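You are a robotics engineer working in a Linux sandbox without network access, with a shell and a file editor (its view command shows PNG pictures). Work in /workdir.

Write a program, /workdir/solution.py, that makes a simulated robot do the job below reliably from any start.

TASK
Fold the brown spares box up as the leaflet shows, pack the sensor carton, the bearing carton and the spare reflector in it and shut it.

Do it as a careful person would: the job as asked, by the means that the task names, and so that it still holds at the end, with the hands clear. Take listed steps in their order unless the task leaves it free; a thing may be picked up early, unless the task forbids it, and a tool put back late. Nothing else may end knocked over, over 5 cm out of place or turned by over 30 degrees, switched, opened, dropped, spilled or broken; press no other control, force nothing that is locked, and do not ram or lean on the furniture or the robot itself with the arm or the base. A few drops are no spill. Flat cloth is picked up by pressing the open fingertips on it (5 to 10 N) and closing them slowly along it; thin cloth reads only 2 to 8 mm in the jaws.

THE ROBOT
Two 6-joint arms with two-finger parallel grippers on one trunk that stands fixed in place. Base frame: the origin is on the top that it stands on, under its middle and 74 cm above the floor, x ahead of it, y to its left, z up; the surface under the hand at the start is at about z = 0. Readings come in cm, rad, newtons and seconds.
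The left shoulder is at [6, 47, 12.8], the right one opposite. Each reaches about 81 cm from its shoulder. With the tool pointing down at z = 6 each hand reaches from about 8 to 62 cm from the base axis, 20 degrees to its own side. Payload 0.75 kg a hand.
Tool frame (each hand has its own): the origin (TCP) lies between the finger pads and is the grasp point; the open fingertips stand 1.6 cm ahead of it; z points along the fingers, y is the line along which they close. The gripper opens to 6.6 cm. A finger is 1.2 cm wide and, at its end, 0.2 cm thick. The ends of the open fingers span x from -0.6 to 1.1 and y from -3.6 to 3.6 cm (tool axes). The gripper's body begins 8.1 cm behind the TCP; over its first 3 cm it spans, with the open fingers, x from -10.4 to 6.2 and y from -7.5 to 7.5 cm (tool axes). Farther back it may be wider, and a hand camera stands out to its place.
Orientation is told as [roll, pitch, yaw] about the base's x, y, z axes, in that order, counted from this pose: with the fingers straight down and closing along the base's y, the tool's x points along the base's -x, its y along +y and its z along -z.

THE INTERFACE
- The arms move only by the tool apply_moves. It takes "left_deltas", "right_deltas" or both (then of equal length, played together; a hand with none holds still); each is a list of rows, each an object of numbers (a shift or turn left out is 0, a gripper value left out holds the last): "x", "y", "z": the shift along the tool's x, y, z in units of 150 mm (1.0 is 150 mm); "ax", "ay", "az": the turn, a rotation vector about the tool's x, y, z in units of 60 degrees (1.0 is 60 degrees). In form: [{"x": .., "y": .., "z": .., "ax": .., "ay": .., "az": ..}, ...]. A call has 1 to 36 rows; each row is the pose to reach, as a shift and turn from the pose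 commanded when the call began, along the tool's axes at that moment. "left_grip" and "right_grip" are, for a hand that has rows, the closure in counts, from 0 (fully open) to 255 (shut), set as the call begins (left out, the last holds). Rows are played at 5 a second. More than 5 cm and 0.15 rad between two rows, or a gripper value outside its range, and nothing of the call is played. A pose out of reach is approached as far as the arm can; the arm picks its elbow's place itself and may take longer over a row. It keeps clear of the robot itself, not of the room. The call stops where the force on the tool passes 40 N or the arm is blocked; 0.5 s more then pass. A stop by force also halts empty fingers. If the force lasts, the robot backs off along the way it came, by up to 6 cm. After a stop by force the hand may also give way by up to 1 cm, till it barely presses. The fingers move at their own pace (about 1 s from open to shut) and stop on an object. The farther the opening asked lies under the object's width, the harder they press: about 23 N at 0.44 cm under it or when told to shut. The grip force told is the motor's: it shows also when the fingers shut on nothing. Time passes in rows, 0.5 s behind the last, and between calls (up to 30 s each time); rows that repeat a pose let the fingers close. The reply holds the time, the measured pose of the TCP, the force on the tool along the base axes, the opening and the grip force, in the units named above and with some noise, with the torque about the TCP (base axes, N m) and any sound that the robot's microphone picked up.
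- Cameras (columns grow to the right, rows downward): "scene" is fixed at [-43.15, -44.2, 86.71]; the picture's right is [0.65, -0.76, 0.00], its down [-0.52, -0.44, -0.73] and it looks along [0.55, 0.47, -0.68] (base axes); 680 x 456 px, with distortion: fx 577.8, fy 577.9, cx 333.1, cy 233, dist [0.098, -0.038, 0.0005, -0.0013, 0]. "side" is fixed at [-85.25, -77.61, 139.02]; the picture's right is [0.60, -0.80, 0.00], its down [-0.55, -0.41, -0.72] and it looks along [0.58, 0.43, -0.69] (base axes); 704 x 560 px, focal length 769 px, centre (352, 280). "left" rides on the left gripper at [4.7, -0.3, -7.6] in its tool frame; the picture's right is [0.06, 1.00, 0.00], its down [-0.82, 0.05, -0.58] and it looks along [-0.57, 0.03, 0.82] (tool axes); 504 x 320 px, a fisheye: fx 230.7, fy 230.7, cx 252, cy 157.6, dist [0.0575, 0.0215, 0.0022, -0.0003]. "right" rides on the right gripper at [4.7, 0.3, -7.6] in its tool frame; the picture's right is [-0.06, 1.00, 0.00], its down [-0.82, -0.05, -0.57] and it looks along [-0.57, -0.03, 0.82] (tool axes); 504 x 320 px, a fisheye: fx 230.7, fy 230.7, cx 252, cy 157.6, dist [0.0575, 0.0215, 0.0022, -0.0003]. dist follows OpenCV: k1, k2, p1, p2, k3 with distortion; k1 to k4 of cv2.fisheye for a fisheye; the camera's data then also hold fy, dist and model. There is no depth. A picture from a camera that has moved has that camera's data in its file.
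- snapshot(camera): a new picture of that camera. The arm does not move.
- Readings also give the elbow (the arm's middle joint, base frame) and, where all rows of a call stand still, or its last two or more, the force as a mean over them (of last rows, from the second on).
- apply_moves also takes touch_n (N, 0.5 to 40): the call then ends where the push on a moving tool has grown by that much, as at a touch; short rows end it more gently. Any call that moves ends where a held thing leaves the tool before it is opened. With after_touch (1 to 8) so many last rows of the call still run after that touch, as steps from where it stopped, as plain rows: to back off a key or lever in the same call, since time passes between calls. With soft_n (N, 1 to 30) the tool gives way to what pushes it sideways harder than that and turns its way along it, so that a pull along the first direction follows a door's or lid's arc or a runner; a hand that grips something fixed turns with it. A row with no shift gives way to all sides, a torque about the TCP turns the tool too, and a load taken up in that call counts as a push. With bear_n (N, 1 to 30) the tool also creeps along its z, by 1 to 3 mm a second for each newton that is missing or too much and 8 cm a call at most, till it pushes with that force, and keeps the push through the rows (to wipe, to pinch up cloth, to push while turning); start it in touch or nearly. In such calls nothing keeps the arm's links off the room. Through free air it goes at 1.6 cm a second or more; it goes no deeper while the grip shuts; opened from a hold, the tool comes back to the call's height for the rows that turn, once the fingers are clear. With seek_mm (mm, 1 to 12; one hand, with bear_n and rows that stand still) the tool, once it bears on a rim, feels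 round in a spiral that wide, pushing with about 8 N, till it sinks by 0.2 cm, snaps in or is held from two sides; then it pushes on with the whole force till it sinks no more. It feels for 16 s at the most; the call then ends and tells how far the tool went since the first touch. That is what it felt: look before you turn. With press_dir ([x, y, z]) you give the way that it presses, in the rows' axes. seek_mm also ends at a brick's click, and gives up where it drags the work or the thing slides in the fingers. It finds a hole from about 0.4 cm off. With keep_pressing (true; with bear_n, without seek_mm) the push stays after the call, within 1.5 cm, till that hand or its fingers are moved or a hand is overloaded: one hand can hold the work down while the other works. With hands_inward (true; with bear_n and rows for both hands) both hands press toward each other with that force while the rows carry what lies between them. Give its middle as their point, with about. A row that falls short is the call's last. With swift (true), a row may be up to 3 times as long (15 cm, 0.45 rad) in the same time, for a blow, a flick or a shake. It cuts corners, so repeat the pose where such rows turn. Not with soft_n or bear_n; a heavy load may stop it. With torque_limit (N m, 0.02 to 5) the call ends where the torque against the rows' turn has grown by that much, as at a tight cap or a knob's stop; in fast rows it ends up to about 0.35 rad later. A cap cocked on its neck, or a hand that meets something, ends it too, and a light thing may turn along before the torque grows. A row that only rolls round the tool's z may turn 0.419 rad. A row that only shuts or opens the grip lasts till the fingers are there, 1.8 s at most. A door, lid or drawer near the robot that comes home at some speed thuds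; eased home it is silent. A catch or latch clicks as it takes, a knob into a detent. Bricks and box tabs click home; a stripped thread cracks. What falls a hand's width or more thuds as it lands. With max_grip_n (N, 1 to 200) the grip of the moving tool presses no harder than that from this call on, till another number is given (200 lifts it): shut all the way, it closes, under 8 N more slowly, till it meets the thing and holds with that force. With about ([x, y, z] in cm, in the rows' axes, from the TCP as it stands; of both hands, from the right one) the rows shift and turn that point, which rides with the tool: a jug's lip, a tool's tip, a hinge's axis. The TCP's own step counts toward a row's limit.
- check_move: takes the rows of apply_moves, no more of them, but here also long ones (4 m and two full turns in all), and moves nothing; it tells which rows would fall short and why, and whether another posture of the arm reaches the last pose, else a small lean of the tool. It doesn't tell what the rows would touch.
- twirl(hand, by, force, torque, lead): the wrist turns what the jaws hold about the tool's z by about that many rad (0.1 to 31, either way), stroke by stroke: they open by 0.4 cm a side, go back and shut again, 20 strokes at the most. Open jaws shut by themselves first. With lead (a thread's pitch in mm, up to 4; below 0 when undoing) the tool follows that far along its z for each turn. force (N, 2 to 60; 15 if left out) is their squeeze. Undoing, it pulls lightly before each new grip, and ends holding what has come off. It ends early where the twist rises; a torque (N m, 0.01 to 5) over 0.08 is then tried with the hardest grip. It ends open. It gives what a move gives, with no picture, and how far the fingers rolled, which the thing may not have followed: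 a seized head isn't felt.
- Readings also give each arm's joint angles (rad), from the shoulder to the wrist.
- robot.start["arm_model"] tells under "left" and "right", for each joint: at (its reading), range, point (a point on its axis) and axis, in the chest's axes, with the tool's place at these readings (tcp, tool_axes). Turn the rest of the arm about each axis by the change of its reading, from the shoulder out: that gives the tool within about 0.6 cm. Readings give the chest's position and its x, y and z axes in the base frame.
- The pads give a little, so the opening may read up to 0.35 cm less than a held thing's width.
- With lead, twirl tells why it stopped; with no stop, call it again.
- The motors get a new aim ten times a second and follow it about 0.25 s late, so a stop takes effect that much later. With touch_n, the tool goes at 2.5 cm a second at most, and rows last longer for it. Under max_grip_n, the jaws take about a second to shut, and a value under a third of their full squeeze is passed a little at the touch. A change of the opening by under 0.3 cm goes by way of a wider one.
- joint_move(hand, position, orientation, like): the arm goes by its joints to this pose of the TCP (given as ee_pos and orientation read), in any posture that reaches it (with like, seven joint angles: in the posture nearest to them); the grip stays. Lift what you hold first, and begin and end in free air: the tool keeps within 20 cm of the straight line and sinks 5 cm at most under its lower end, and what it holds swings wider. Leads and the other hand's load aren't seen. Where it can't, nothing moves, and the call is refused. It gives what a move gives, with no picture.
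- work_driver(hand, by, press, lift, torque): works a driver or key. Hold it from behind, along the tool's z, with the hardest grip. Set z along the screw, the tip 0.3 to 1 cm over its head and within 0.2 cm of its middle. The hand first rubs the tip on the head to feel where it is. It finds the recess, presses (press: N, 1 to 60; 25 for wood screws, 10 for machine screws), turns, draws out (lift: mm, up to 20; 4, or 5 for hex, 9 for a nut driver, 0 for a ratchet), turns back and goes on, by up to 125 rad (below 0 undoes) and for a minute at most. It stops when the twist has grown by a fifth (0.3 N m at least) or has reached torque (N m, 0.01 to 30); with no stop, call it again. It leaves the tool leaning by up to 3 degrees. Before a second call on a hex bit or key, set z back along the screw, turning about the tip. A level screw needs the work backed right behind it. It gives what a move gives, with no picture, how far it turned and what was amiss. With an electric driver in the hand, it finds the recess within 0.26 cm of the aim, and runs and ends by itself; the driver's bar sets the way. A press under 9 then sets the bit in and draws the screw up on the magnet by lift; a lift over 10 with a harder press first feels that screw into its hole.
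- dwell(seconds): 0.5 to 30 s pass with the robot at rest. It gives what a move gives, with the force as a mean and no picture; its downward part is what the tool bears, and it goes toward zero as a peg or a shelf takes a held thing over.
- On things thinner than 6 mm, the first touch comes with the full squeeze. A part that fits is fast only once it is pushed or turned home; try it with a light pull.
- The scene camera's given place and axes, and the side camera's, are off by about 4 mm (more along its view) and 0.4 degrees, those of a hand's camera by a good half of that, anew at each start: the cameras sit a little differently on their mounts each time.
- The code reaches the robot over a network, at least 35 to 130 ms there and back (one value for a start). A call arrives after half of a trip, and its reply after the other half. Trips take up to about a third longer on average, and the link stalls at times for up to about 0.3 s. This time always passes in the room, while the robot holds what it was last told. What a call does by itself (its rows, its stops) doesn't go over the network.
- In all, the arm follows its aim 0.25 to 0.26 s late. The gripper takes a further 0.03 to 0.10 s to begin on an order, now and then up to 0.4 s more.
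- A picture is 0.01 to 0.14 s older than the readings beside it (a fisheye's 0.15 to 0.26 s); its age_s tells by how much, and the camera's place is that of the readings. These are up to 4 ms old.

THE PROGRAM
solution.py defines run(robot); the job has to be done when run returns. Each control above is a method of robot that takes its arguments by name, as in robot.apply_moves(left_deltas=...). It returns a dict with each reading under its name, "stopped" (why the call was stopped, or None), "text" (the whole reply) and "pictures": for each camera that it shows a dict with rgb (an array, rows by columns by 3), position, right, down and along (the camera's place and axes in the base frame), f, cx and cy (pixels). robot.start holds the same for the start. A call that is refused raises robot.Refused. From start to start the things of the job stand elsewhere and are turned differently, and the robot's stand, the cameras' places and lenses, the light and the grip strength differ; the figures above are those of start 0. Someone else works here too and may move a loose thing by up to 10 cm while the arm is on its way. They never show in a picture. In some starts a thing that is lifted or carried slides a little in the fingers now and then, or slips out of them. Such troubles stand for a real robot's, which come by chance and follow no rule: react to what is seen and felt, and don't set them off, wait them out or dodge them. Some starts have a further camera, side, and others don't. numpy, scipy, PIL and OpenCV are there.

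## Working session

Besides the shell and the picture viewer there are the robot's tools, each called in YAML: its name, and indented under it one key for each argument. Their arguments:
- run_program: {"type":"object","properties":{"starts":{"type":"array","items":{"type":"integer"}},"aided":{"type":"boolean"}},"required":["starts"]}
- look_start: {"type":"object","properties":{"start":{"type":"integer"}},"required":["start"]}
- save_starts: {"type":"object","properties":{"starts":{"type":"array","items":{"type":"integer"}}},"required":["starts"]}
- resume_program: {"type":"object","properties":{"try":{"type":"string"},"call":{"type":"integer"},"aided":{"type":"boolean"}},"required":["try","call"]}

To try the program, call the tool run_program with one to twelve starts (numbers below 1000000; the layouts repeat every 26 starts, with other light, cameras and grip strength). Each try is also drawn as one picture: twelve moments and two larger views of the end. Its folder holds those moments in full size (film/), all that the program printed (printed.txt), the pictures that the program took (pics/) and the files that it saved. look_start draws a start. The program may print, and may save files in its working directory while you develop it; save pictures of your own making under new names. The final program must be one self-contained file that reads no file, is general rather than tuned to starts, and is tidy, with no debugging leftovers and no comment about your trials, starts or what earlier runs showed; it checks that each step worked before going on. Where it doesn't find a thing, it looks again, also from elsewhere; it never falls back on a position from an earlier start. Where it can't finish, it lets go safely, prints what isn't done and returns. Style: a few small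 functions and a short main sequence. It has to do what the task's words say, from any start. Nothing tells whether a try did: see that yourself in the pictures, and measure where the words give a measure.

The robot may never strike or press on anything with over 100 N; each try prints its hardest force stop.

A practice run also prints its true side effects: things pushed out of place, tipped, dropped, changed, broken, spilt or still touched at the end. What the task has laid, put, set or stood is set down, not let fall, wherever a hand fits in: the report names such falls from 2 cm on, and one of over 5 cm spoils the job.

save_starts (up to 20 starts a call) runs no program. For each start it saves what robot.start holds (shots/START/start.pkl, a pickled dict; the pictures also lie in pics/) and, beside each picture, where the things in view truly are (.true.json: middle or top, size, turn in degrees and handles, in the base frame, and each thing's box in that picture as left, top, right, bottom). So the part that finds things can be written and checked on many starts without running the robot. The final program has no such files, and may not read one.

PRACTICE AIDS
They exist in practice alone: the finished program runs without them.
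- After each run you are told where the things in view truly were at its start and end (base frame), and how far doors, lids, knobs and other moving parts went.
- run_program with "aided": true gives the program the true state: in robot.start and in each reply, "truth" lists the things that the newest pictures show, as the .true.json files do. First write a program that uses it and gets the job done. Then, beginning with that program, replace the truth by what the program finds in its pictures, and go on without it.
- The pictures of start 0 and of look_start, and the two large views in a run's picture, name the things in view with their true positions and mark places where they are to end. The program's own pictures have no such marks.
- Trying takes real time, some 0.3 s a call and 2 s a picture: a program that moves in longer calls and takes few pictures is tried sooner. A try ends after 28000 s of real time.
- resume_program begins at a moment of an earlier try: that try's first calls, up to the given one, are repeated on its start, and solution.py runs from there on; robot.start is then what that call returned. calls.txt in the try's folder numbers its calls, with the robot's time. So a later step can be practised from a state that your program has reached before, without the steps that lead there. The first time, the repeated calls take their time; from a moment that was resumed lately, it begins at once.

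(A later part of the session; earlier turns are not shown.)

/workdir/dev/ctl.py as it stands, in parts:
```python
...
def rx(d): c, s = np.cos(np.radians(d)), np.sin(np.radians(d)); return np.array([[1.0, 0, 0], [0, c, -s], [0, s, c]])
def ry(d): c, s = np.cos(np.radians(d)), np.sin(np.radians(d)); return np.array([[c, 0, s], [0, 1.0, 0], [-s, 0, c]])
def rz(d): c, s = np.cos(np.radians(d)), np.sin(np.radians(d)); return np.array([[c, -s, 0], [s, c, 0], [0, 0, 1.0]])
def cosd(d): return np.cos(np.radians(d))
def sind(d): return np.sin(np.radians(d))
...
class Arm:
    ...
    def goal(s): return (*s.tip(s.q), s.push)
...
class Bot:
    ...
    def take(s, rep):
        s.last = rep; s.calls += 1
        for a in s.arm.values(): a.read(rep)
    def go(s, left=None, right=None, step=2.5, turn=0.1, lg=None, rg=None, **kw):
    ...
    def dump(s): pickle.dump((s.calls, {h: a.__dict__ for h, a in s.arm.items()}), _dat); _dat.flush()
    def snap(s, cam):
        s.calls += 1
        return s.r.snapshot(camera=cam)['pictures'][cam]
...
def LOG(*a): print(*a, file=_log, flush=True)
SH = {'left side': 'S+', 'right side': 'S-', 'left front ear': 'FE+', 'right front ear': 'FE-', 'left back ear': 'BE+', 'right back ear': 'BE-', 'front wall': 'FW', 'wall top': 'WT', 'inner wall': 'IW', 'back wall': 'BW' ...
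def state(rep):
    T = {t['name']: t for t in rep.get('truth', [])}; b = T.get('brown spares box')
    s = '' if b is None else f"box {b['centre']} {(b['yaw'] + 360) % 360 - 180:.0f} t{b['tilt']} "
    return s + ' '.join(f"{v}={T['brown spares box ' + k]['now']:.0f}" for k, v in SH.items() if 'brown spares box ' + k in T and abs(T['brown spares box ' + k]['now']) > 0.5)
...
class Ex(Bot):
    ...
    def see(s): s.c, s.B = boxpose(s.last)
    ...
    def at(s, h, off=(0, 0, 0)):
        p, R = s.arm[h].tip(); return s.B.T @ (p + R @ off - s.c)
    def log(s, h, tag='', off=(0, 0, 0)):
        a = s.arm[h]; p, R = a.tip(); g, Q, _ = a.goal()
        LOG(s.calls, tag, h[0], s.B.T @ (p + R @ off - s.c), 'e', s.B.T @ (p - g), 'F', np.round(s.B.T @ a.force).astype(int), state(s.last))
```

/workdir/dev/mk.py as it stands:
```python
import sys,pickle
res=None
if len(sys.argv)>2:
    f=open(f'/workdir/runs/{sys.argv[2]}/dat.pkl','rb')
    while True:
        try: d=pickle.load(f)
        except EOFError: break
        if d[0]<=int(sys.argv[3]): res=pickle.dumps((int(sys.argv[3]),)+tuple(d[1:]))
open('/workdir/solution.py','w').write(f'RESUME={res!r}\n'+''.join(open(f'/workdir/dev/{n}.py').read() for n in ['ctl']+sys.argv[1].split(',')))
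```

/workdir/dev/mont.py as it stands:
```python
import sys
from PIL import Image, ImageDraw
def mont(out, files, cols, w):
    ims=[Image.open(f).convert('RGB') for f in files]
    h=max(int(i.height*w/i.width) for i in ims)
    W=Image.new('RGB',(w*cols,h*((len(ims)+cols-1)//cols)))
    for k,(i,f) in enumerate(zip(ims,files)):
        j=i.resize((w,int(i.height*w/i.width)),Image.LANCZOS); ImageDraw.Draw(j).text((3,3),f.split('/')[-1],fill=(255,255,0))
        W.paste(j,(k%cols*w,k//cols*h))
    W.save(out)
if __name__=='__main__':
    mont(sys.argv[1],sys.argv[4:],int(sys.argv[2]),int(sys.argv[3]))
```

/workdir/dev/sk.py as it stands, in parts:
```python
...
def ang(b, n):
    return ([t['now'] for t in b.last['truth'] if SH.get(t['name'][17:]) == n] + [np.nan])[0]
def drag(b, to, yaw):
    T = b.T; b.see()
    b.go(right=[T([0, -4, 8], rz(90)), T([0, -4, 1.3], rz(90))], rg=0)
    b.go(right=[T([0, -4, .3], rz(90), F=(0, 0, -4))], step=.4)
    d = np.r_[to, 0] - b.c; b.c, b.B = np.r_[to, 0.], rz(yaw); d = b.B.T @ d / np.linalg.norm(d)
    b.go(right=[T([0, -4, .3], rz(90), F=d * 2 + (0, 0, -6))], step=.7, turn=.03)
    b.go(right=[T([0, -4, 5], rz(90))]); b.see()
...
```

run_program:
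  starts: [0]
  aided: true

```text
start 0: the program ran to its end; ended at 128 s after 66 calls; force stops 1, the hardest at 46 N; side effects: spares box is still touched; picture: runs/020_start0/film.png
truly, at the start (base frame, cm): brown spares box middle [19.5, -9.6, 0.2], turned -175.0 degrees; sensor carton middle [10.7, 32.7, 1.5], turned -14.0 degrees; brown spares box inside top [19.5, -9.7, 0.3], turned -175.0 degrees; bearing carton middle [8.3, 25.0, 1.4], turned -14.0 degrees; spare reflector middle [5.9, 17.4, 1.3], turned -21.0 degrees; orange wiper middle [35.2, 45.7, 1.9], its own corners [[25.3, 43.6, 2.6], [26.5, 51.3, 0.1], [45.1, 55.6, 0.1], [32.3, 41.2, 1.0]], 28% lying open; brown spares box lid flap middle [22.2, -39.7, 0.2], turned to 0.0 degrees (shut 90.0, open 0.0); brown spares box left lid wing middle [31.4, -29.5, 0.2], turned to 0.0 degrees (shut 90.0, open 0.0); blue t-shirt middle [57.2, 47.6, 4.6], its own corners (two of the hem, then the upper outer ends) [[47.3, 51.9, 0.2], [50.5, 50.0, 0.1], [47.5, 43.6, 3.1], [47.5, 45.1, 0.4]], the middle of its top edge [63.0, 45.4, 7.9], 13% lying open; brown spares box lid middle [21.3, -30.1, 0.2], turned to 0.0 degrees (shut 90.0, open 0.0); brown spares box left back ear middle [31.4, -19.0, 0.2], turned to 0.0 degrees (shut 90.0, open 0.0); brown spares box right lid wing middle [11.4, -31.3, 0.2], turned to 0.0 degrees (shut 90.0, open 0.0); brown spares box back wall middle [20.4, -20.1, 0.2], turned to -0.0 degrees (shut 90.0, open 0.0); spares tray middle [8.3, 25.0, 0.7], turned -17.0 degrees; brown spares box left side middle [30.5, -8.6, 0.2], turned to 0.0 degrees (shut 90.0, open 0.0); leaflet middle [48.7, -5.2, 13.3], turned -106.0 degrees
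truly, at the end (base frame, cm): brown spares box middle [22.4, -18.7, 0.2], turned -154.0 degrees; sensor carton middle [10.7, 32.7, 1.5], turned -14.0 degrees; brown spares box inside top [22.5, -18.9, 0.3], turned -154.0 degrees; bearing carton middle [8.3, 25.0, 1.4], turned -14.0 degrees; spare reflector middle [5.9, 17.4, 1.3], turned -21.0 degrees; brown spares box right side middle [12.5, -23.7, 0.2], turned to 0.1 degrees (shut 90.0, open 0.0); brown spares box left side middle [32.3, -13.8, 0.2], turned to 0.4 degrees (shut 90.0, open 0.0); brown spares box left front ear middle [27.5, -4.2, 0.2], turned to 0.2 degrees (shut 90.0, open 0.0); brown spares box right back ear middle [17.2, -33.1, 0.2], turned to 0.1 degrees (shut 90.0, open 0.0); brown spares box right front ear middle [7.7, -14.0, 0.2], turned to 0.1 degrees (shut 90.0, open 0.0); brown spares box front wall middle [17.7, -9.3, 0.2], turned to 0.0 degrees (shut 90.0, open 0.0); brown spares box left back ear middle [37.0, -23.3, 0.2], turned to 0.8 degrees (shut 90.0, open 0.0); brown spares box wall top middle [16.5, -6.8, 0.2], turned to -0.0 degrees (shut 90.0, open 0.0); brown spares box back wall middle [27.1, -28.2, 0.2], turned to 0.0 degrees (shut 90.0, open 0.0); brown spares box inner wall middle [15.3, -4.4, 0.2], turned to -0.0 degrees (shut 90.0, open 0.0); brown spares box right lid wing middle [22.7, -42.0, 0.2], turned to 0.0 degrees (shut 90.0, open 0.0)
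truly, parts that move: brown spares box lid flap turns from 90 (shut) to 0 (open) degrees: 0 at the start, 0 to 0 on the way, 0 at the end; brown spares box left lid wing turns from 90 (shut) to 0 (open) degrees: 0 at the start, 0 to 0 on the way, 0 at the end; brown spares box lid turns from 90 (shut) to 0 (open) degrees: 0 at the start, -0.1 to 0 on the way, -0.1 at the end; brown spares box left back ear turns from 90 (shut) to 0 (open) degrees: 0 at the start, 0 to 1 on the way, 0.8 at the end; brown spares box right lid wing turns from 90 (shut) to 0 (open) degrees: 0 at the start, 0 to 0 on the way, 0 at the end; brown spares box back wall turns from 90 (shut) to 0 (open) degrees: -0 at the start, -0 to 0.1 on the way, 0 at the end; brown spares box left side turns from 90 (shut) to 0 (open) degrees: 0 at the start, 0 to 0.4 on the way, 0.4 at the end; brown spares box right side turns from 90 (shut) to 0 (open) degrees: 0 at the start, 0 to 1.3 on the way, 0.1 at the end
```

```bash
cd /workdir && ./lg
```

```text
tilt 15 yaw 0 roll 0 saw 0 | F 22 a 0.1 0.1 z 0.04 | -0.31,-0.02:-0.0 -0.30,-0.04:-0.0 -0.29,-0.04:-0.0 [-12  -4   9]
tilt 15 yaw 0 roll 0 saw 3 | F 24 a 0.1 0.1 z 0.01 | -0.81,0.00:0.1 0.42,0.13:0.9 0.60,0.05:-0.0 [-3 -4  1]
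tilt 15 yaw -20 roll -5 saw 3 | F 28 a 0.1 0.1 z 0.08 | -0.48,-0.00:0.1 0.44,0.09:1.3 0.58,-0.01:-0.0 [-4 -5  2]
tilt 15 yaw 20 roll 5 saw 3 | F 23 a 0.1 0.1 z 0.07 | -0.39,-0.01:0.0 0.53,0.13:0.9 0.45,-0.00:-0.0 [ -9 -12  13]
tilt 25 yaw 0 roll 0 saw 0 | F 29 a 0.1 0.1 z 0.04 | -0.39,0.00:0.0 -0.25,-0.01:0.0 -0.24,-0.01:-0.0 [-16  -5   8]
tilt 25 yaw 0 roll 0 saw 3 | F 30 a 0.1 0.1 z 0.01 | -0.24,0.02:0.1 0.30,0.06:0.3 0.59,0.06:0.2 [-5 -5  6]
tilt 25 yaw -20 roll -5 saw 3 | F 27 a 0.2 0.2 z 0.07 | -0.36,0.02:-0.0 0.40,0.12:1.0 0.51,0.06:-0.0 [-6 -5  6]
  !! ['stopped in row 4 (right hand): the force on the tool passed its limit at 46 N (the readings are from after the']
```

```bash
cd /workdir && for r in 009 010 011 012; do echo == $r; ls runs/${r}_start0 | tr '\n' ' '; (cat runs/${r}_start0/log.txt 2>/dev/null || cat runs/${r}_start0/printed.txt) | cut -c1-130 | head -22; done; cat dev/e6.py | cut -c1-200
```

```text
== 009
calls.txt dat.pkl film film.png log.txt pics printed.txt solution.py 2 [0, 0, 0.2] l [11.24 30.73  0.19] e [ 0.02 -0.01 -0.01] F [0 0 1] box [19.5, -9.6, 0.2] 5 t0 
2  r [ 12.84 -41.78   0.27] e [-0.08 -0.1   0.07] F [0 0 1] box [19.5, -9.6, 0.2] 5 t0 
3 [0, 0, -0.2] l [11.22 30.74  0.  ] e [-0.    0.01  0.2 ] F [-1  2 13] box [19.5, -9.6, 0.2] 5 t0 
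3  r [ 12.86 -41.77  -0.09] e [-0.06 -0.08  0.11] F [-1  0  6] box [19.5, -9.6, 0.2] 5 t0 
4 [0, 0, -0.5] l [11.22 30.75  0.  ] e [0.   0.01 0.5 ] F [-2  5 19] box [19.5, -9.6, 0.2] 5 t0 
4  r [ 12.86 -41.77  -0.1 ] e [-0.06 -0.08  0.4 ] F [-4  2 15] box [19.5, -9.6, 0.2] 5 t0 
5 [0, 0, -0.8] l [11.22 30.75  0.  ] e [-0.    0.01  0.8 ] F [-4  7 28] box [19.5, -9.6, 0.2] 5 t0 
5  r [ 12.86 -41.77  -0.12] e [-0.06 -0.08  0.68] F [-9  1 26] box [19.5, -9.6, 0.2] 5 t0 
6 [0.6, 0, -0.8] l [11.11 30.55  0.01] e [-0.71 -0.13  0.81] F [-13  10  25] box [19.5, -9.6, 0.2] 5 t0 
6  r [ 12.95 -41.82  -0.11] e [-0.56 -0.09  0.69] F [-18   3  25] box [19.5, -9.6, 0.2] 5 t0 
7 [-0.6, 0, -0.8] l [11.24 30.76  0.01] e [ 0.61 -0.03  0.81] F [ 0  4 15] box [19.5, -9.6, 0.2] 5 t0 
7  r [ 12.85 -41.78  -0.08] e [ 0.53 -0.14  0.72] F [ 1  0 11] box [19.5, -9.6, 0.2] 5 t0 
8 [0, 0.6, -0.8] l [11.05 30.6  -0.  ] e [-0.23 -0.74  0.8 ] F [-4 -3 12] box [19.5, -9.6, 0.2] 5 t0 
8  r [ 12.92 -41.96  -0.1 ] e [-0.05 -0.87  0.7 ] F [-10  -3  21] box [19.5, -9.6, 0.2] 5 t0 
9 [0, -0.6, -0.8] l [11.31 30.63 -0.03] e [0.14 0.49 0.77] F [-7 13 23] box [19.5, -9.6, 0.2] 5 t0 
9  r [ 12.97 -41.8   -0.11] e [0.11 0.49 0.69] F [-8  6 20] box [19.5, -9.6, 0.2] 5 t0 
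10 [1, 1, -0.8] l [11.06 30.59  0.02] e [-1.25 -1.06  0.82] F [-10  -2  14] box [19.5, -9.6, 0.2] 5 t0 
10  r [ 12.96 -41.93  -0.11] e [-1.04 -1.16  0.69] F [-20  -5  25] box [19.5, -9.6, 0.2] 5 t0 
11 [-1, -1, -0.8] l [11.31 30.72 -0.  ] e [1.17 0.89 0.8 ] F [ 0 13 20] box [19.5, -9.6, 0.2] 5 t0 
11  r [ 12.87 -41.78  -0.07] e [1.04 0.82 0.73] F [5 8 8] box [19.5, -9.6, 0.2] 5 t0 
12 [0, 0, -1] l [11.1  30.63  0.02] e [-0.12 -0.11  1.02] F [-7  8 28] box [19.5, -9.6, 0.2] 5 t0 
12  r [ 12.87 -41.95  -0.12] e [-0.05 -0.26  0.88] F [-13   2  27] box [19.5, -9.6, 0.2] 5 t0 
== 010
calls.txt dat.pkl film film.png log.txt pics printed.txt solution.py 3 [-14.31  -5.04   0.  ] r [-7.72 -5.06  0.39] e [-0.12 -0.05  0.1 ] F [ 2  0 36] box [19.5, -9.6, 0.2] 5 t0 
  !! ['stopped in row 1 (right hand): the force on the tool passed its limit at 43 N (the readings are from after the']
4 5.86 r [-8.48 -5.08  0.31] e [-0.03 -0.05 -0.  ] F [1 0 1] box [19.5, -9.6, 0.2] 5 t0 
6 (4, 5.86) r [-8.62 -5.02  0.24] e [-0.15  0.05 -0.04] F [ 0  3 26] box [19.5, -9.6, 0.2] 5 t0 
7 (8, 5.83) r [-8.57 -5.02  0.25] e [-0.09  0.05 -0.03] F [-1  2 26] box [19.5, -9.6, 0.2] 5 t0 
8 (12, 5.8) r [-8.53 -5.04  0.24] e [-0.05  0.03 -0.04] F [-1  1 27] box [19.5, -9.6, 0.2] 5 t0 
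9 (16, 5.77) r [-8.53 -5.04  0.24] e [-0.05  0.04 -0.05] F [ 0  2 28] box [19.5, -9.6, 0.2] 5 t0 
10 (20, 5.74) r [-8.48 -5.06  0.23] e [-0.    0.03 -0.06] F [ 1  0 29] box [19.5, -9.6, 0.2] 5 t0 
12 (28, 5.65) r [-8.42 -5.1   0.2 ] e [ 0.06  0.   -0.07] F [ 1  1 28] box [19.5, -9.6, 0.2] 5 t0 
13 (36, 5.63) r [-8.43 -5.1   0.21] e [ 0.06  0.   -0.07] F [ 1  4 24] box [19.5, -9.6, 0.2] 5 t0 
14 (44, 5.54) r [-8.38 -5.12  0.16] e [ 0.12 -0.02 -0.11] F [ 1  2 26] box [19.5, -9.6, 0.2] 5 t0 
16 (44, 6.55) r [-8.49 -5.12  0.58] e [ 0.01 -0.02  0.01] F [0 0 0] box [19.7, -9.6, 0.2] 5 t0 
17 (44, 6.61) r [-7.65 -5.13  8.76] e [-0.04 -0.12 -0.22] F [ 0  0 -2] box [19.8, -9.6, 0.2] 5 t0 
19 [14.23 -5.19 -0.11] r [ 7.64 -5.14  0.32] e [ 0.04 -0.16  0.  ] F [ 0  0 31] box [19.8, -9.6, 0.2] 5 t0 
20 5.83 r [ 8.37 -5.16  0.18] e [ 0.38 -0.17 -0.06] F [ 5  4 26] box [19.9, -9.6, 0.2] 5 t0 
22 (4, 4.73) r [ 7.92 -5.26  0.2 ] e [-0.46 -0.11 -0.13] F [ 2  1 20] box [19.9, -9.6, 0.2] 5 t0 
23 (8, 3.16) r [ 7.18 -5.26  0.13] e [-1.19 -0.08 -0.23] F [-6 -1 22] box [19.9, -9.6, 0.2] 5 t0 
24 (12, 2.12) r [ 6.95 -5.25 -0.01] e [-1.42 -0.06 -0.39] F [-6  0 22] box [20.2, -9.6, 0.2] 6 t0 
25 (16, 0.0) r [ 6.94 -5.27 -0.35] e [-1.42 -0.07 -0.72] F [-6  1 19] box [21.2, -9.4, 0.2] 5 t0 BE+=1
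26 (20, 0.0) r [ 6.94 -5.29 -0.55] e [-1.41 -0.09 -0.93] F [-4  4 14] box [21.3, -9.4, 0.2] 5 t0 BE+=1
28 (28, 0.0) r [ 7.11 -5.38 -0.92] e [-1.23 -0.18 -1.3 ] F [-1  4 10] box [21.3, -9.4, 0.2] 5 t0 BE+=1
29 (36, 0.0) r [ 7.44 -5.99 -1.28] e [-0.88 -0.78 -1.66] F [0 3 5] box [21.6, -9.9, 0.2] 5 t0 
== 011
calls.txt dat.pkl film film.png log.txt pics printed.txt solution.py 3 touch r [-14.59  -3.24   0.02] e [-0.09 -0.24  0.02] F [ 0 -3 12] box [19.5, -9.6, 0.2] 5 t0 
4 seat r [-13.79  -3.25   0.02] e [-0.89 -0.17 -0.03] F [-6 -3  2] box [19.5, -9.6, 0.2] 5 t0 
5 [-13.36  -3.31  -0.03] r [-6.77 -3.35  0.34] e [ 0.43 -0.08 -0.04] F [0 0 2] box [20.0, -9.6, 0.2] 5 t0 
6 [-13.66  -3.26  -0.  ] r [-7.07 -3.34  0.36] e [-0.3   0.05  0.09] F [-1  3 32] box [20.0, -9.6, 0.2] 5 t0 
7 4.73 r [-8.   -3.33  0.25] e [-1.23  0.05 -0.01] F [-7  4 31] box [19.8, -9.5, 0.2] 5 t0 
9 (4, 4.47) r [-8.7  -3.2   0.26] e [-0.86  0.11 -0.06] F [-5  3 22] box [19.8, -9.5, 0.2] 5 t0 S-=4
10 (8, 4.47) r [-8.56 -3.25  0.28] e [-1.78  0.04  0.01] F [-9 -1 24] box [19.9, -9.5, 0.2] 6 t0 S-=8
11 (12, 2.09) r [-8.52 -3.23  0.25] e [-0.57  0.11 -0.24] F [-1  4 17] box [19.9, -9.5, 0.2] 6 t0 
12 (12, 6.58) r [-6.73 -3.26  0.63] e [0.05 0.09 0.02] F [-1 -1  2] box [21.4, -9.3, 0.2] 5 t0 
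13 (12, 6.61) r [-7.4  -3.02  8.88] e [ 0.2  -0.02 -0.12] F [ 1  0 -2] box [21.4, -9.3, 0.2] 5 t0 
15 touch r [14.41 -3.04 -0.06] e [-0.09 -0.03 -0.04] F [-1 -1 11] box [21.4, -9.3, 0.2] 5 t0 
16 seat r [12.83 -2.96 -0.06] e [-0.06  0.05  0.01] F [3 2 1] box [20.7, -9.4, 0.2] 6 t0 
17 [12.55 -2.93 -0.08] r [ 5.96 -2.95  0.31] e [-0.28  0.02 -0.  ] F [3 2 1] box [20.6, -9.4, 0.2] 6 t0 
18 [12.76 -2.93 -0.07] r [ 6.17 -2.98  0.26] e [ 0.22 -0.    0.09] F [ 4  4 15] box [20.6, -9.4, 0.2] 6 t0 
19 5.39 r [ 6.62 -3.05  0.21] e [ 0.66 -0.08  0.03] F [ 6  4 14] box [20.4, -9.5, 0.2] 5 t0 
21 (4, 5.34) r [ 6.76 -3.16  0.23] e [ 0.17 -0.24 -0.01] F [ 5  4 12] box [20.2, -9.5, 0.2] 5 t0 S+=5
22 (8, 5.34) r [ 6.42 -3.39  0.23] e [ 0.46 -0.47  0.  ] F [ 6  5 14] box [19.9, -9.8, 0.2] 5 t0 S+=10
23 (12, 5.31) r [ 6.4  -3.41  0.23] e [ 0.43 -0.49 -0.03] F [ 4  2 16] box [19.9, -9.8, 0.2] 5 t0 S+=14
24 (16, 5.28) r [ 6.4  -3.41  0.23] e [ 0.42 -0.49 -0.02] F [ 5  4 14] box [19.9, -9.8, 0.2] 5 t0 S+=19
25 (20, 5.25) r [ 6.38 -3.44  0.23] e [ 0.41 -0.52 -0.02] F [ 4  4 15] box [19.9, -9.8, 0.2] 5 t0 S+=23
27 (28, 3.25) r [ 6.4  -3.47  0.23] e [-0.46 -0.51 -0.45] F [-1  0 14] box [19.9, -9.8, 0.2] 5 t0 S+=6
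28 (28, 6.55) r [ 6.52 -3.25  0.99] e [ 0.55 -0.31  0.47] F [2 2 2] box [18.6, -9.7, 0.2] 5 t0 S+=6
== 012
calls.txt dat.pkl film film.png log.txt pics printed.txt solution.py 3 drag r [-0.21 -4.23  0.25] e [-0.21 -0.23 -0.05] F [ 0 -2 15] box [19.5, -9.6, 0.2] 5 t0 
4 dragged r [ 0.06 -4.28  0.27] e [ 0.06 -0.28 -0.03] F [2 4 7] box [15.6, -16.4, 0.2] 6 t0 
8 seat r [12.66 -1.97 -0.07] e [-0.19  0.02 -0.  ] F [1 1 1] box [14.9, -16.6, 0.2] 7 t0 
9 press r [ 6.23 -1.99  0.33] e [0.16 0.03 0.11] F [ 0 -2 18] box [14.9, -16.6, 0.2] 7 t0 
10 5.1 r [ 6.92 -1.96  0.23] e [0.86 0.04 0.04] F [ 6  2 13] box [14.9, -16.6, 0.2] 7 t0 
11 3.74 r [ 7.02 -2.1  -0.12] e [-0.62 -0.13 -0.41] F [-3  3 10] box [15.1, -16.7, 0.2] 6 t0 
14 off r [ 9.17 -2.26 10.15] e [-0.02 -0.17 -0.08] F [-1 -1  0] box [15.4, -17.0, 0.2] 6 t0 
17 seat r [-12.74  -3.94  -0.01] e [ 0.11  0.04 -0.02] F [ 0 -1  2] box [16.4, -16.9, 0.2] 6 t0 
18 press r [-6.24 -4.05  0.41] e [-0.09 -0.03  0.11] F [ 0 -2 31] box [16.4, -16.9, 0.2] 6 t0 
19 4.52 r [-7.21 -3.93  0.29] e [-1.06  0.04  0.01] F [-7  2 23] box [16.3, -16.9, 0.2] 6 t0 
20 2.49 r [-8.07 -4.44 -0.22] e [ 0.18 -0.49 -0.54] F [ 1 -1  3] box [15.6, -17.5, 0.2] 6 t0 
23 off r [-10.03  -4.55  10.05] e [-0.07 -0.13  0.03] F [0 2 0] box [15.6, -17.5, 0.2] 6 t0 
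def run(robot):
    b = Ex(robot); T = b.T
    b.go(right=[T([-8, -15, 15], rz(90))], left=[([22, 25, 20], rz(-70) @ DOWN), T([-4, 16, 5], rx(-35) @ rz(-100))])
    for sg, grip, N in ((-1, 8, 16), (1, 6, 14)):
        b.see(); f = np.array((0, sg * 3.3, 0)); Rr = lambda a: ry(sg * (3.0 - a)) @ rz(90); y = -3; F = (0, 0, -N)
        b.go(right=[T([sg * 14.5, y, 8], Rr(-7), -f), T([sg * 14.5, y, 1.2], Rr(-7), -f)], rg=0)
        b.go(right=[T([sg * 14.5, y, 0], Rr(-7), -f, (0, 0, -3))], step=.4); b.log('right', 'touch', -f); z = b.at('right', -f)[2]
        b.go(right=[T([sg * 12.9, y, z], Rr(-7), -f, (-sg, 0, -1))], step=.3); b.log('right', 'seat', -f); p = b.at('right', -f)
        b.go(right=[T(p, Rr(0), -f, (-sg, 0, -2))], turn=.03); b.log('right', b.at('right', -f), f); p = b.at('right', f); p[2] = z + .3
        b.go(right=[T(p, Rr(-1), f, F)] * 2); b.log('right', b.at('right', -f), f)
        b.go(right=[b.R.goal()] * 5, rg=255, max_grip_n=grip); b.log('right', b.R.opening, f)
        b.snap('left')
        for a in (4, 8, 12, 16, 20, 28, 36, 44):
            b.go(right=[T(p, Rr(a), f, F)], turn=.03); f = np.array((0, sg * b.R.opening / 2, 0)); b.log('right', (a, b.R.opening), f)
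            if a in (20, 44): b.snap('left')
            if b.R.opening < 4: break
        b.go(right=[T(p + [0, 0, .3], Rr(a), f)], rg=0); b.log('right', (a, b.R.opening), f)
        b.go(right=[T([sg * 7.6, y, 9], Rr(a), f)]); b.log('right', (a, b.R.opening), f)
```

```bash
cd /workdir && ls runs/010_start0/pics runs/010_start0/film | tr '\n' ' '; python dev/mont.py pics/m.png 3 420 $(ls runs/010_start0/pics/*left.png | tail -n +2 | head -4) $(ls runs/010_start0/film/* | sed -n '6p;9p')
```

```text
runs/010_start0/film: 00_0s.png 01_6s.png 02_6s.png 03_12s.png 04_18s.png 05_24s.png 06_24s.png 07_35s.png 08_40s.png 09_46s.png 10_46s.png 11_49s.png  runs/010_start0/pics: 000_left.json 000_left.png 000_right.json 000_right.png 000_scene.json 000_scene.png 000_side.json 000_side.png 006_left.json 006_left.png 013_left.json 013_left.png 018_left.json 018_left.png 026_left.json 026_left.png 033_left.json 033_left.png 038_left.json 038_left.png 
```

View /workdir/pics/m.png

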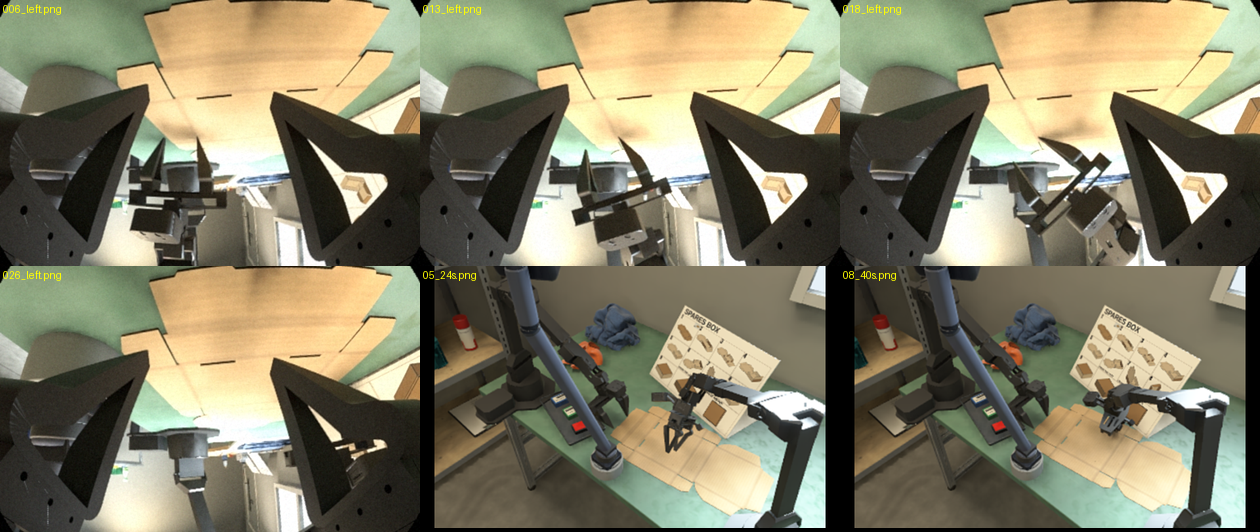

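```bash
cd /workdir && cat > dev/e10.py <<'E'
def pinch(b, s, grip, N, turn, hA=0., steps=(4, 8, 11, 14), y=-1, w=5.6):
    T = b.T; b.see(); n = s * X; name = 'S+' if s > 0 else 'S-'; h = 'right'
    e = np.array([13.45 * s, y, 0]); fA = np.array([0, -3.3 * s, 0]); fB = -fA; R = lambda t: ry(s * t) @ rz(90); a = e + (6.6 - w) * n
    b.go(right=[T(a + 3 * Z, R(7), fA), T(a + Z, R(7), fA)], rg=0)
    b.go(right=[T(a, R(7), fA, -3 * Z)], step=.4); zA = b.at(h, fA)[2]; c = e - w * n + (zA + .3) * Z
    b.go(right=[T(c + .3 * Z, R(0), fB), T(c, R(0), fB), T(c, R(0), fB, -N * Z)], step=.3); t = 0; o = []; c = b.at(h, fB)
    for k in range(2):
        d = b.at(h, fA)[2] - zA; o.append(f'{d:.2f}'); t += np.degrees((d - hA) / 6.6) * (1, .7)[k]
        b.go(right=[T(c, R(t), fB, -N * Z)], turn=.02)
    o.append(f'{b.at(h, fA)[2] - zA:.2f} t {t:.1f} F {b.R.force[2]:.0f} |')
    b.go(right=[b.R.goal()] * 6, rg=255, max_grip_n=grip); a0 = 0
    for a in (0,) + steps:
        if a: b.go(right=[T(c, R(t - x), fB, -N * Z) for x in np.linspace(a0, a, 3)[1:]], turn=turn); a0 = a
        fB = np.array([0, s * b.R.opening / 2, 0])
        if not a: c = np.r_[b.at(h, fB)[:2], c[2]]; b.go(right=[T(c, R(t), fB, -N * Z)] * 2)
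        o.append(f'{b.R.opening:.1f}/{ang(b, name):.0f}:{100 * (b.at(h, -fB)[2] - zA - 4.8 * sind(ang(b, name))):.0f}')
        if b.R.opening < 4.6: break
    LOG(f'{name} g{grip} N{N} v{turn}', *o)
    b.go(right=[b.R.goal()], rg=0); p = b.at(h); b.go(right=[T(p + Z, R(t - a)), T(p + 3 * Z, R(0))])
def main(robot):
    b = Ex(robot); T = b.T
    drag(b, [17, -18.5], 5); b.go(right=[T([0, -8, 22], rz(90))]); b.snap('right'); b.go(right=[T([0, -4, 8], rz(90))])
    for grip, N, turn in ((6, 10, .02), (4, 8, .02), (9, 12, .02), (6, 10, .05), (4, 8, .05), (9, 12, .05), (6, 6, .02)):
        for s in (-1, 1): pinch(b, s, grip, N, turn)
E
python dev/mk.py sk,e10
```

```text
(no output)
```

run_program:
  starts: [0]
  aided: true

```text
start 0: the program ran to its end; ended at 335 s after 177 calls; force stops 0; side effects: none; picture: runs/021_start0/film.png
truly, at the start (base frame, cm): brown spares box middle [19.5, -9.6, 0.2], turned -175.0 degrees; sensor carton middle [10.7, 32.7, 1.5], turned -14.0 degrees; brown spares box inside top [19.5, -9.7, 0.3], turned -175.0 degrees; bearing carton middle [8.3, 25.0, 1.4], turned -14.0 degrees; spare reflector middle [5.9, 17.4, 1.3], turned -21.0 degrees; orange wiper middle [35.2, 45.7, 1.9], its own corners [[25.3, 43.6, 2.6], [26.5, 51.3, 0.1], [45.1, 55.6, 0.1], [32.3, 41.2, 1.0]], 28% lying open; brown spares box lid flap middle [22.2, -39.7, 0.2], turned to 0.0 degrees (shut 90.0, open 0.0); brown spares box left lid wing middle [31.4, -29.5, 0.2], turned to 0.0 degrees (shut 90.0, open 0.0); blue t-shirt middle [57.2, 47.6, 4.6], its own corners (two of the hem, then the upper outer ends) [[47.3, 51.9, 0.2], [50.5, 50.0, 0.1], [47.5, 43.6, 3.1], [47.5, 45.1, 0.4]], the middle of its top edge [63.0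, 45.4, 7.9], 13% lying open; brown spares box lid middle [21.3, -30.1, 0.2], turned to 0.0 degrees (shut 90.0, open 0.0); brown spares box left back ear middle [31.4, -19.0, 0.2], turned to 0.0 degrees (shut 90.0, open 0.0); brown spares box right lid wing middle [11.4, -31.3, 0.2], turned to 0.0 degrees (shut 90.0, open 0.0); brown spares box back wall middle [20.4, -20.1, 0.2], turned to -0.0 degrees (shut 90.0, open 0.0); spares tray middle [8.3, 25.0, 0.7], turned -17.0 degrees; brown spares box left side middle [30.5, -8.6, 0.2], turned to 0.0 degrees (shut 90.0, open 0.0); leaflet middle [48.7, -5.2, 13.3], turned -106.0 degrees
truly, at the end (base frame, cm): brown spares box middle [16.6, -23.2, 0.2], turned -168.0 degrees; sensor carton middle [10.7, 32.7, 1.5], turned -14.0 degrees; brown spares box inside top [16.7, -23.4, 0.3], turned -168.0 degrees; bearing carton middle [8.3, 25.0, 1.4], turned -14.0 degrees; spare reflector middle [5.9, 17.4, 1.3], turned -21.0 degrees; brown spares box left side middle [27.4, -20.8, 0.4], turned to 5.0 degrees (shut 90.0, open 0.0); brown spares box left back ear middle [29.7, -31.1, 0.4], turned to 0.1 degrees (shut 90.0, open 0.0); brown spares box left front ear middle [25.1, -10.4, 0.4], turned to -0.0 degrees (shut 90.0, open 0.0); brown spares box back wall middle [18.9, -33.6, 0.2], turned to -0.0 degrees (shut 90.0, open 0.0); brown spares box front wall middle [14.4, -12.9, 0.2], turned to 0.0 degrees (shut 90.0, open 0.0); brown spares box wall top middle [13.8, -10.2, 0.2], turned to 0.0 degrees (shut 90.0, open 0.0); brown spares box left lid wing middle [31.0, -41.5, 0.2], turned to 0.1 degrees (shut 90.0, open 0.0); brown spares box inner wall middle [13.2, -7.6, 0.2], turned to -0.0 degrees (shut 90.0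, open 0.0); orange wiper middle [35.2, 45.7, 1.9], its own corners [[25.3, 43.6, 2.6], [26.5, 51.3, 0.1], [45.1, 55.6, 0.1], [32.3, 41.2, 1.0]], 28% lying open; brown spares box right side middle [5.9, -25.6, 0.5], turned to 7.7 degrees (shut 90.0, open 0.0); brown spares box lid middle [21.1, -43.4, 0.2], turned to 0.0 degrees (shut 90.0, open 0.0)
truly, parts that move: brown spares box lid flap turns from 90 (shut) to 0 (open) degrees: 0 at the start, 0 to 0 on the way, 0 at the end; brown spares box left lid wing turns from 90 (shut) to 0 (open) degrees: 0 at the start, 0 to 0.1 on the way, 0.1 at the end; brown spares box lid turns from 90 (shut) to 0 (open) degrees: 0 at the start, -0.1 to 0 on the way, 0 at the end; brown spares box left back ear turns from 90 (shut) to 0 (open) degrees: 0 at the start, 0 to 0.2 on the way, 0.1 at the end; brown spares box right lid wing turns from 90 (shut) to 0 (open) degrees: 0 at the start, 0 to 0.1 on the way, 0.1 at the end; brown spares box back wall turns from 90 (shut) to 0 (open) degrees: -0 at the start, -0 to 0.1 on the way, -0 at the end; brown spares box left side turns from 90 (shut) to 0 (open) degrees: 0 at the start, 0 to 20.5 on the way, 5 at the end; brown spares box right side turns from 90 (shut) to 0 (open) degrees: 0 at the start, 0 to 21.7 on the way, 7.7 at the end
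```

```bash
cd /workdir && ./lg
```

```text
S- g6 N10 v0.02 0.28 0.01 0.00 t 2.5 F 13 | 5.4/0:-2 5.2/5:-3 5.2/10:-5 5.2/13:-3 5.2/16:-2
S+ g6 N10 v0.02 0.29 0.01 0.00 t 2.6 F 13 | 5.8/0:-1 4.9/0:37 2.6/0:51
S- g4 N8 v0.02 0.27 -0.01 -0.00 t 2.3 F 12 | 5.6/0:-6 4.2/2:23
S+ g4 N8 v0.02 0.32 0.00 0.00 t 2.8 F 11 | 4.9/0:-0 4.9/5:1 4.9/9:0 3.2/0:75
S- g9 N12 v0.02 0.28 -0.01 -0.02 t 2.3 F 22 | 5.6/2:-19 5.6/7:-23 5.6/12:-24 5.6/16:-23 5.5/19:-23
S+ g9 N12 v0.02 0.28 -0.01 -0.01 t 2.4 F 14 | 5.5/0:-4 5.5/6:-2 5.5/10:-3 5.5/14:-7 5.5/17:-4
S- g6 N10 v0.05 0.25 0.00 -0.00 t 2.2 F 10 | 5.7/4:-30 5.4/9:-31 5.4/14:-33 5.4/17:-32 5.3/20:-33
S+ g6 N10 v0.05 0.28 -0.01 -0.02 t 2.4 F 11 | 5.5/1:-10 5.5/7:-13 5.5/11:-15 5.4/15:-15 5.4/18:-11
S- g4 N8 v0.05 0.27 -0.01 -0.01 t 2.3 F 7 | 5.2/5:-36 4.5/8:-21
S+ g4 N8 v0.05 0.25 0.01 -0.02 t 2.2 F 10 | 5.5/3:-25 5.5/8:-29 5.5/13:-30 5.5/15:-15 3.9/3:80
S- g9 N12 v0.05 0.31 0.02 0.02 t 2.8 F 18 | 4.9/6:-53 4.8/11:-55 4.8/15:-56 4.7/19:-56 4.7/22:-56
S+ g9 N12 v0.05 0.27 -0.00 -0.00 t 2.4 F 13 | 5.5/4:-29 5.5/9:-27 5.5/14:-33 5.4/17:-32 5.4/20:-30
S- g6 N6 v0.02 0.26 -0.03 -0.03 t 2.1 F 3 | 4.8/6:-47 4.6/11:-50
S+ g6 N6 v0.02 0.25 0.00 0.00 t 2.1 F 6 | 5.5/5:-41 5.5/10:-43 5.4/15:-42 5.4/19:-40 5.3/20:-30
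```

```bash
cd /workdir
cat > dev/sk.py <<'E'
X, Y, Z = np.eye(3)
def ang(b, n):
    return ([t['now'] for t in b.last['truth'] if SH.get(t['name'][17:]) == n] + [np.nan])[0]
def drag(b, to, yaw):
    T = b.T; b.see()
    b.go(right=[T([0, -4, 8], rz(90)), T([0, -4, 1.3], rz(90))], rg=255)
    b.go(right=[T([0, -4, .3], rz(90), F=(0, 0, -4))], step=.4)
    d = np.r_[to, 0] - b.c; b.c, b.B = np.r_[to, 0.], rz(yaw); d = b.B.T @ d / np.linalg.norm(d)
    b.go(right=[T([0, -4, .3], rz(90), F=d * 2 + (0, 0, -6))], step=.7, turn=.03)
    b.go(right=[T([0, -4, 5], rz(90))]); b.see()
RL = rx(-30) @ rz(-90)
def counts(w): return int(round(np.clip(255 * (1 - w / 6.61), 0, 255)))
class Pivot:
    def __init__(s, b, az, flip): s.b, s.az, s.flip = b, az, flip
    def off(s, w): return np.array([0, s.flip * w / 2, 0])
    def pose(s, c, t, w, N=0, az=None): return s.b.T(c, rz(s.az if az is None else az) @ ry(t) @ rz(90 * s.flip), s.off(w), -N * Z)
    def B(s): return s.b.at('right', s.off(s.b.R.opening))
    def A(s): return s.b.at('right', -s.off(s.b.R.opening))
def pinch(b, hinge, az, flip, L, name, roll=45, N=12, back=.8, high=7):
    b.see(); P = Pivot(b, az, flip); n = rz(az)[:, 0]; c = np.r_[hinge, 0] - back * n; w = min(6.6, L + back + 1); a = c + w * n
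    b.go(right=[P.pose(a + high * Z, 7, -w), P.pose(a + Z, 7, -w)], rg=counts(w), max_grip_n=9); w = b.R.opening
    b.go(right=[P.pose(a, 7, -w, 3)], step=.4); z = P.A()[2]; c[2] = z + .3
    b.go(right=[P.pose(c + .3 * Z, 0, w), P.pose(c, 0, w), P.pose(c, 0, w, N)], step=.3); t = 0; c = P.B()
    for k in (1, .7):
        t += np.degrees((P.A()[2] - z) / w) * k; b.go(right=[P.pose(c, t, w, N)], turn=.02)
    b.go(right=[P.pose(c, t, w - .5, N)] + [P.pose(c, t, w - 1, N)] * 4, rg=255); w = b.R.opening; c[:2] = P.B()[:2]; o = [f'{w:.2f} F{b.R.force[2]:.0f}']; a0 = 0
    for a in (10, 22, 34, roll):
        b.go(right=[P.pose(c, t - x, b.R.opening, N) for x in np.linspace(a0, a, 4)], turn=.04); a0 = a
        o.append(f'{b.R.opening:.2f}/{ang(b, name):.0f}')
        if b.R.opening < w - 1.2 or a >= roll: break
    LOG(b.calls, name, *o)
    b.go(right=[P.pose(c, t - a, 5.8, 4), P.pose(c + .5 * Z, t - a, 5.8)], rg=counts(5.8))
    b.go(right=[P.pose(c + Z, 0, 5.8)]); b.log('right', 'rest')
    return z
def clamp(b, hinge, az, flip, z, name, over=16, t0=8):
    b.see(); P = Pivot(b, az, flip); n = rz(az)[:, 0]; c = np.r_[hinge, z + .9] - .3 * n
    for k in range(3):
        b.go(right=[P.pose(c, t0, 5)], rg=counts(5), max_grip_n=20)
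        b.go(right=[P.pose(c, t0, w) for w in (4.5, 4, 4, 4, 4)], rg=255); b.log('right', b.R.opening); w = b.R.opening
        h = np.r_[hinge, z + .15]
        b.go(right=[P.pose(h + rz(az) @ ry(t) @ [-.15, 0, .75], t, w) for t in np.linspace(t0, -over, 5)], turn=.05, step=.6); b.log('right', b.R.opening); w = b.R.opening
        b.go(right=[P.pose(c, 0, w)], rg=counts(5)); b.log('right', 'rest'); b.see()
        if w < 1: break
    b.go(right=[P.pose(c + 7 * Z, 0, w)])
def ear(b, sx, sy, name, over=100, N=10):
    b.see(); m = lambda a: np.degrees(np.arctan2(sy * sind(a), sx * cosd(a))); P = Pivot(b, 0, sx); c = np.array([4.9 * sx, 5.6 * sy, .3]); t = -4
    b.go(right=[P.pose(c + 7 * Z, t, 6.6, 0, m(38)), P.pose(c + Z, t, 6.6, 0, m(38))], rg=0, max_grip_n=20)
    b.go(right=[P.pose(c, t, 6.6, 2, m(38)), P.pose(c, t, 6.6, N, m(38))], step=.4); c = P.B(); b.log('right', name, P.off(6.6))
    b.go(right=[P.pose(c, t, 6.6, N, m(a)) for a in (46, 54, 62, 70)]); b.log('right', name, P.off(6.6))
    b.go(right=[P.pose(c, t - 2, w, N, m(70)) for w in (5.4, 4.2, 3.2, 3.2)] + [P.pose(c, t - 2, 3.2, N, m(a)) for a in (80, 90, over)], rg=counts(3.2)); b.log('right', b.R.opening, P.off(3.2))
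    w = (np.array([8.65, 7.8]) - np.abs(c[:2])) @ [cosd(over), sind(over)] + .15
    b.go(right=[P.pose(c, t - 2, x, N, m(over)) for x in (2.2, w, w)], rg=counts(w)); b.log('right', (w, b.R.opening), P.off(w))
    b.go(right=[P.pose(c, t - 2, x, 4, m(over)) for x in (2.6, 3.8, 4.5)] + [P.pose(c + 7 * Z, t, 4.5, 0, m(over))], rg=counts(4.5)); b.log('right', 'rest')
E
cat > dev/e11.py <<'E'
def main(robot):
    b = Ex(robot); T = b.T
    drag(b, [16, -18.5], 5); b.go(right=[T([0, -6, 22], rz(90))], rg=0); b.snap('right'); b.go(right=[T([0, -4, 9], rz(90))])
    for s, name in ((-1, 'S-'), (1, 'S+')):
        z = pinch(b, [8.65 * s, -1], 90 - 90 * s, s, 4.8, name); clamp(b, [8.65 * s, -1], 90 - 90 * s, s, z, name)
    for sx, sy, name in ((1, 1, 'FE+'), (1, -1, 'BE+'), (-1, -1, 'BE-'), (-1, 1, 'FE-')): ear(b, sx, sy, name)
    b.go(right=[T([0, -6, 22], rz(90))], rg=0); b.snap('right')
    for k in range(2): b.take(robot.dwell(seconds=20)); b.dump(); LOG(b.calls, state(b.last))
E
python dev/mk.py sk,e11
```

```text
(no output)
```

run_program:
  starts: [0]
  aided: true

```text
start 0: the program ran to its end; ended at 170 s after 65 calls; force stops 0; side effects: none; picture: runs/022_start0/film.png
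truly, at the start (base frame, cm): brown spares box middle [19.5, -9.6, 0.2], turned -175.0 degrees; sensor carton middle [10.7, 32.7, 1.5], turned -14.0 degrees; brown spares box inside top [19.5, -9.7, 0.3], turned -175.0 degrees; bearing carton middle [8.3, 25.0, 1.4], turned -14.0 degrees; spare reflector middle [5.9, 17.4, 1.3], turned -21.0 degrees; orange wiper middle [35.2, 45.7, 1.9], its own corners [[25.3, 43.6, 2.6], [26.5, 51.3, 0.1], [45.1, 55.6, 0.1], [32.3, 41.2, 1.0]], 28% lying open; brown spares box lid flap middle [22.2, -39.7, 0.2], turned to 0.0 degrees (shut 90.0, open 0.0); brown spares box left lid wing middle [31.4, -29.5, 0.2], turned to 0.0 degrees (shut 90.0, open 0.0); blue t-shirt middle [57.2, 47.6, 4.6], its own corners (two of the hem, then the upper outer ends) [[47.3, 51.9, 0.2], [50.5, 50.0, 0.1], [47.5, 43.6, 3.1], [47.5, 45.1, 0.4]], the middle of its top edge [63.0, 45.4, 7.9], 13% lying open; brown spares box lid middle [21.3, -30.1, 0.2], turned to 0.0 degrees (shut 90.0, open 0.0); brown spares box left back ear middle [31.4, -19.0, 0.2], turned to 0.0 degrees (shut 90.0, open 0.0); brown spares box right lid wing middle [11.4, -31.3, 0.2], turned to 0.0 degrees (shut 90.0, open 0.0); brown spares box back wall middle [20.4, -20.1, 0.2], turned to -0.0 degrees (shut 90.0, open 0.0); spares tray middle [8.3, 25.0, 0.7], turned -17.0 degrees; brown spares box left side middle [30.5, -8.6, 0.2], turned to 0.0 degrees (shut 90.0, open 0.0); leaflet middle [48.7, -5.2, 13.3], turned -106.0 degrees
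truly, at the end (base frame, cm): brown spares box middle [12.8, -19.3, 0.2], turned -171.0 degrees; sensor carton middle [10.7, 32.7, 1.5], turned -14.0 degrees; brown spares box inside top [12.9, -19.5, 0.3], turned -171.0 degrees; bearing carton middle [8.3, 25.0, 1.4], turned -14.0 degrees; spare reflector middle [5.9, 17.4, 1.3], turned -21.0 degrees; orange wiper middle [35.2, 45.7, 1.9], its own corners [[25.3, 43.6, 2.6], [26.5, 51.3, 0.1], [45.1, 55.6, 0.1], [32.3, 41.2, 1.0]], 28% lying open; brown spares box back wall middle [14.5, -29.8, 0.2], turned to 0.0 degrees (shut 90.0, open 0.0); brown spares box left back ear middle [25.4, -28.0, 0.4], turned to 0.1 degrees (shut 90.0, open 0.0); brown spares box left side middle [23.8, -17.6, 0.4], turned to 5.3 degrees (shut 90.0, open 0.0); brown spares box right back ear middle [3.5, -31.4, 0.2], turned to 0.3 degrees (shut 90.0, open 0.0); brown spares box right side middle [1.9, -21.0, 0.2], turned to 0.4 degrees (shut 90.0, open 0.0); brown spares box lid middle [16.0, -39.7, 0.2], turned to 0.0 degrees (shut 90.0, open 0.0); brown spares box front wall middle [11.2, -8.9, 0.2], turned to 0.2 degrees (shut 90.0, open 0.0); brown spares box left lid wing middle [26.0, -38.5, 0.2], turned to 0.1 degrees (shut 90.0, open 0.0); brown spares box right lid wing middle [6.1, -41.6, 0.2], turned to 0.0 degrees (shut 90.0, open 0.0); brown spares box wall top middle [10.8, -6.2, 0.2], turned to -0.1 degrees (shut 90.0, open 0.0)
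truly, parts that move: brown spares box lid flap turns from 90 (shut) to 0 (open) degrees: 0 at the start, 0 to 0 on the way, 0 at the end; brown spares box left lid wing turns from 90 (shut) to 0 (open) degrees: 0 at the start, 0 to 0.1 on the way, 0.1 at the end; brown spares box lid turns from 90 (shut) to 0 (open) degrees: 0 at the start, -0.1 to 0 on the way, 0 at the end; brown spares box left back ear turns from 90 (shut) to 0 (open) degrees: 0 at the start, 0 to 0.1 on the way, 0.1 at the end; brown spares box right lid wing turns from 90 (shut) to 0 (open) degrees: 0 at the start, 0 to 0 on the way, 0 at the end; brown spares box back wall turns from 90 (shut) to 0 (open) degrees: -0 at the start, -0 to 0.1 on the way, 0 at the end; brown spares box left side turns from 90 (shut) to 0 (open) degrees: 0 at the start, 0 to 11.8 on the way, 5.3 at the end; brown spares box right side turns from 90 (shut) to 0 (open) degrees: 0 at the start, 0 to 11.7 on the way, 0.4 at the end
```

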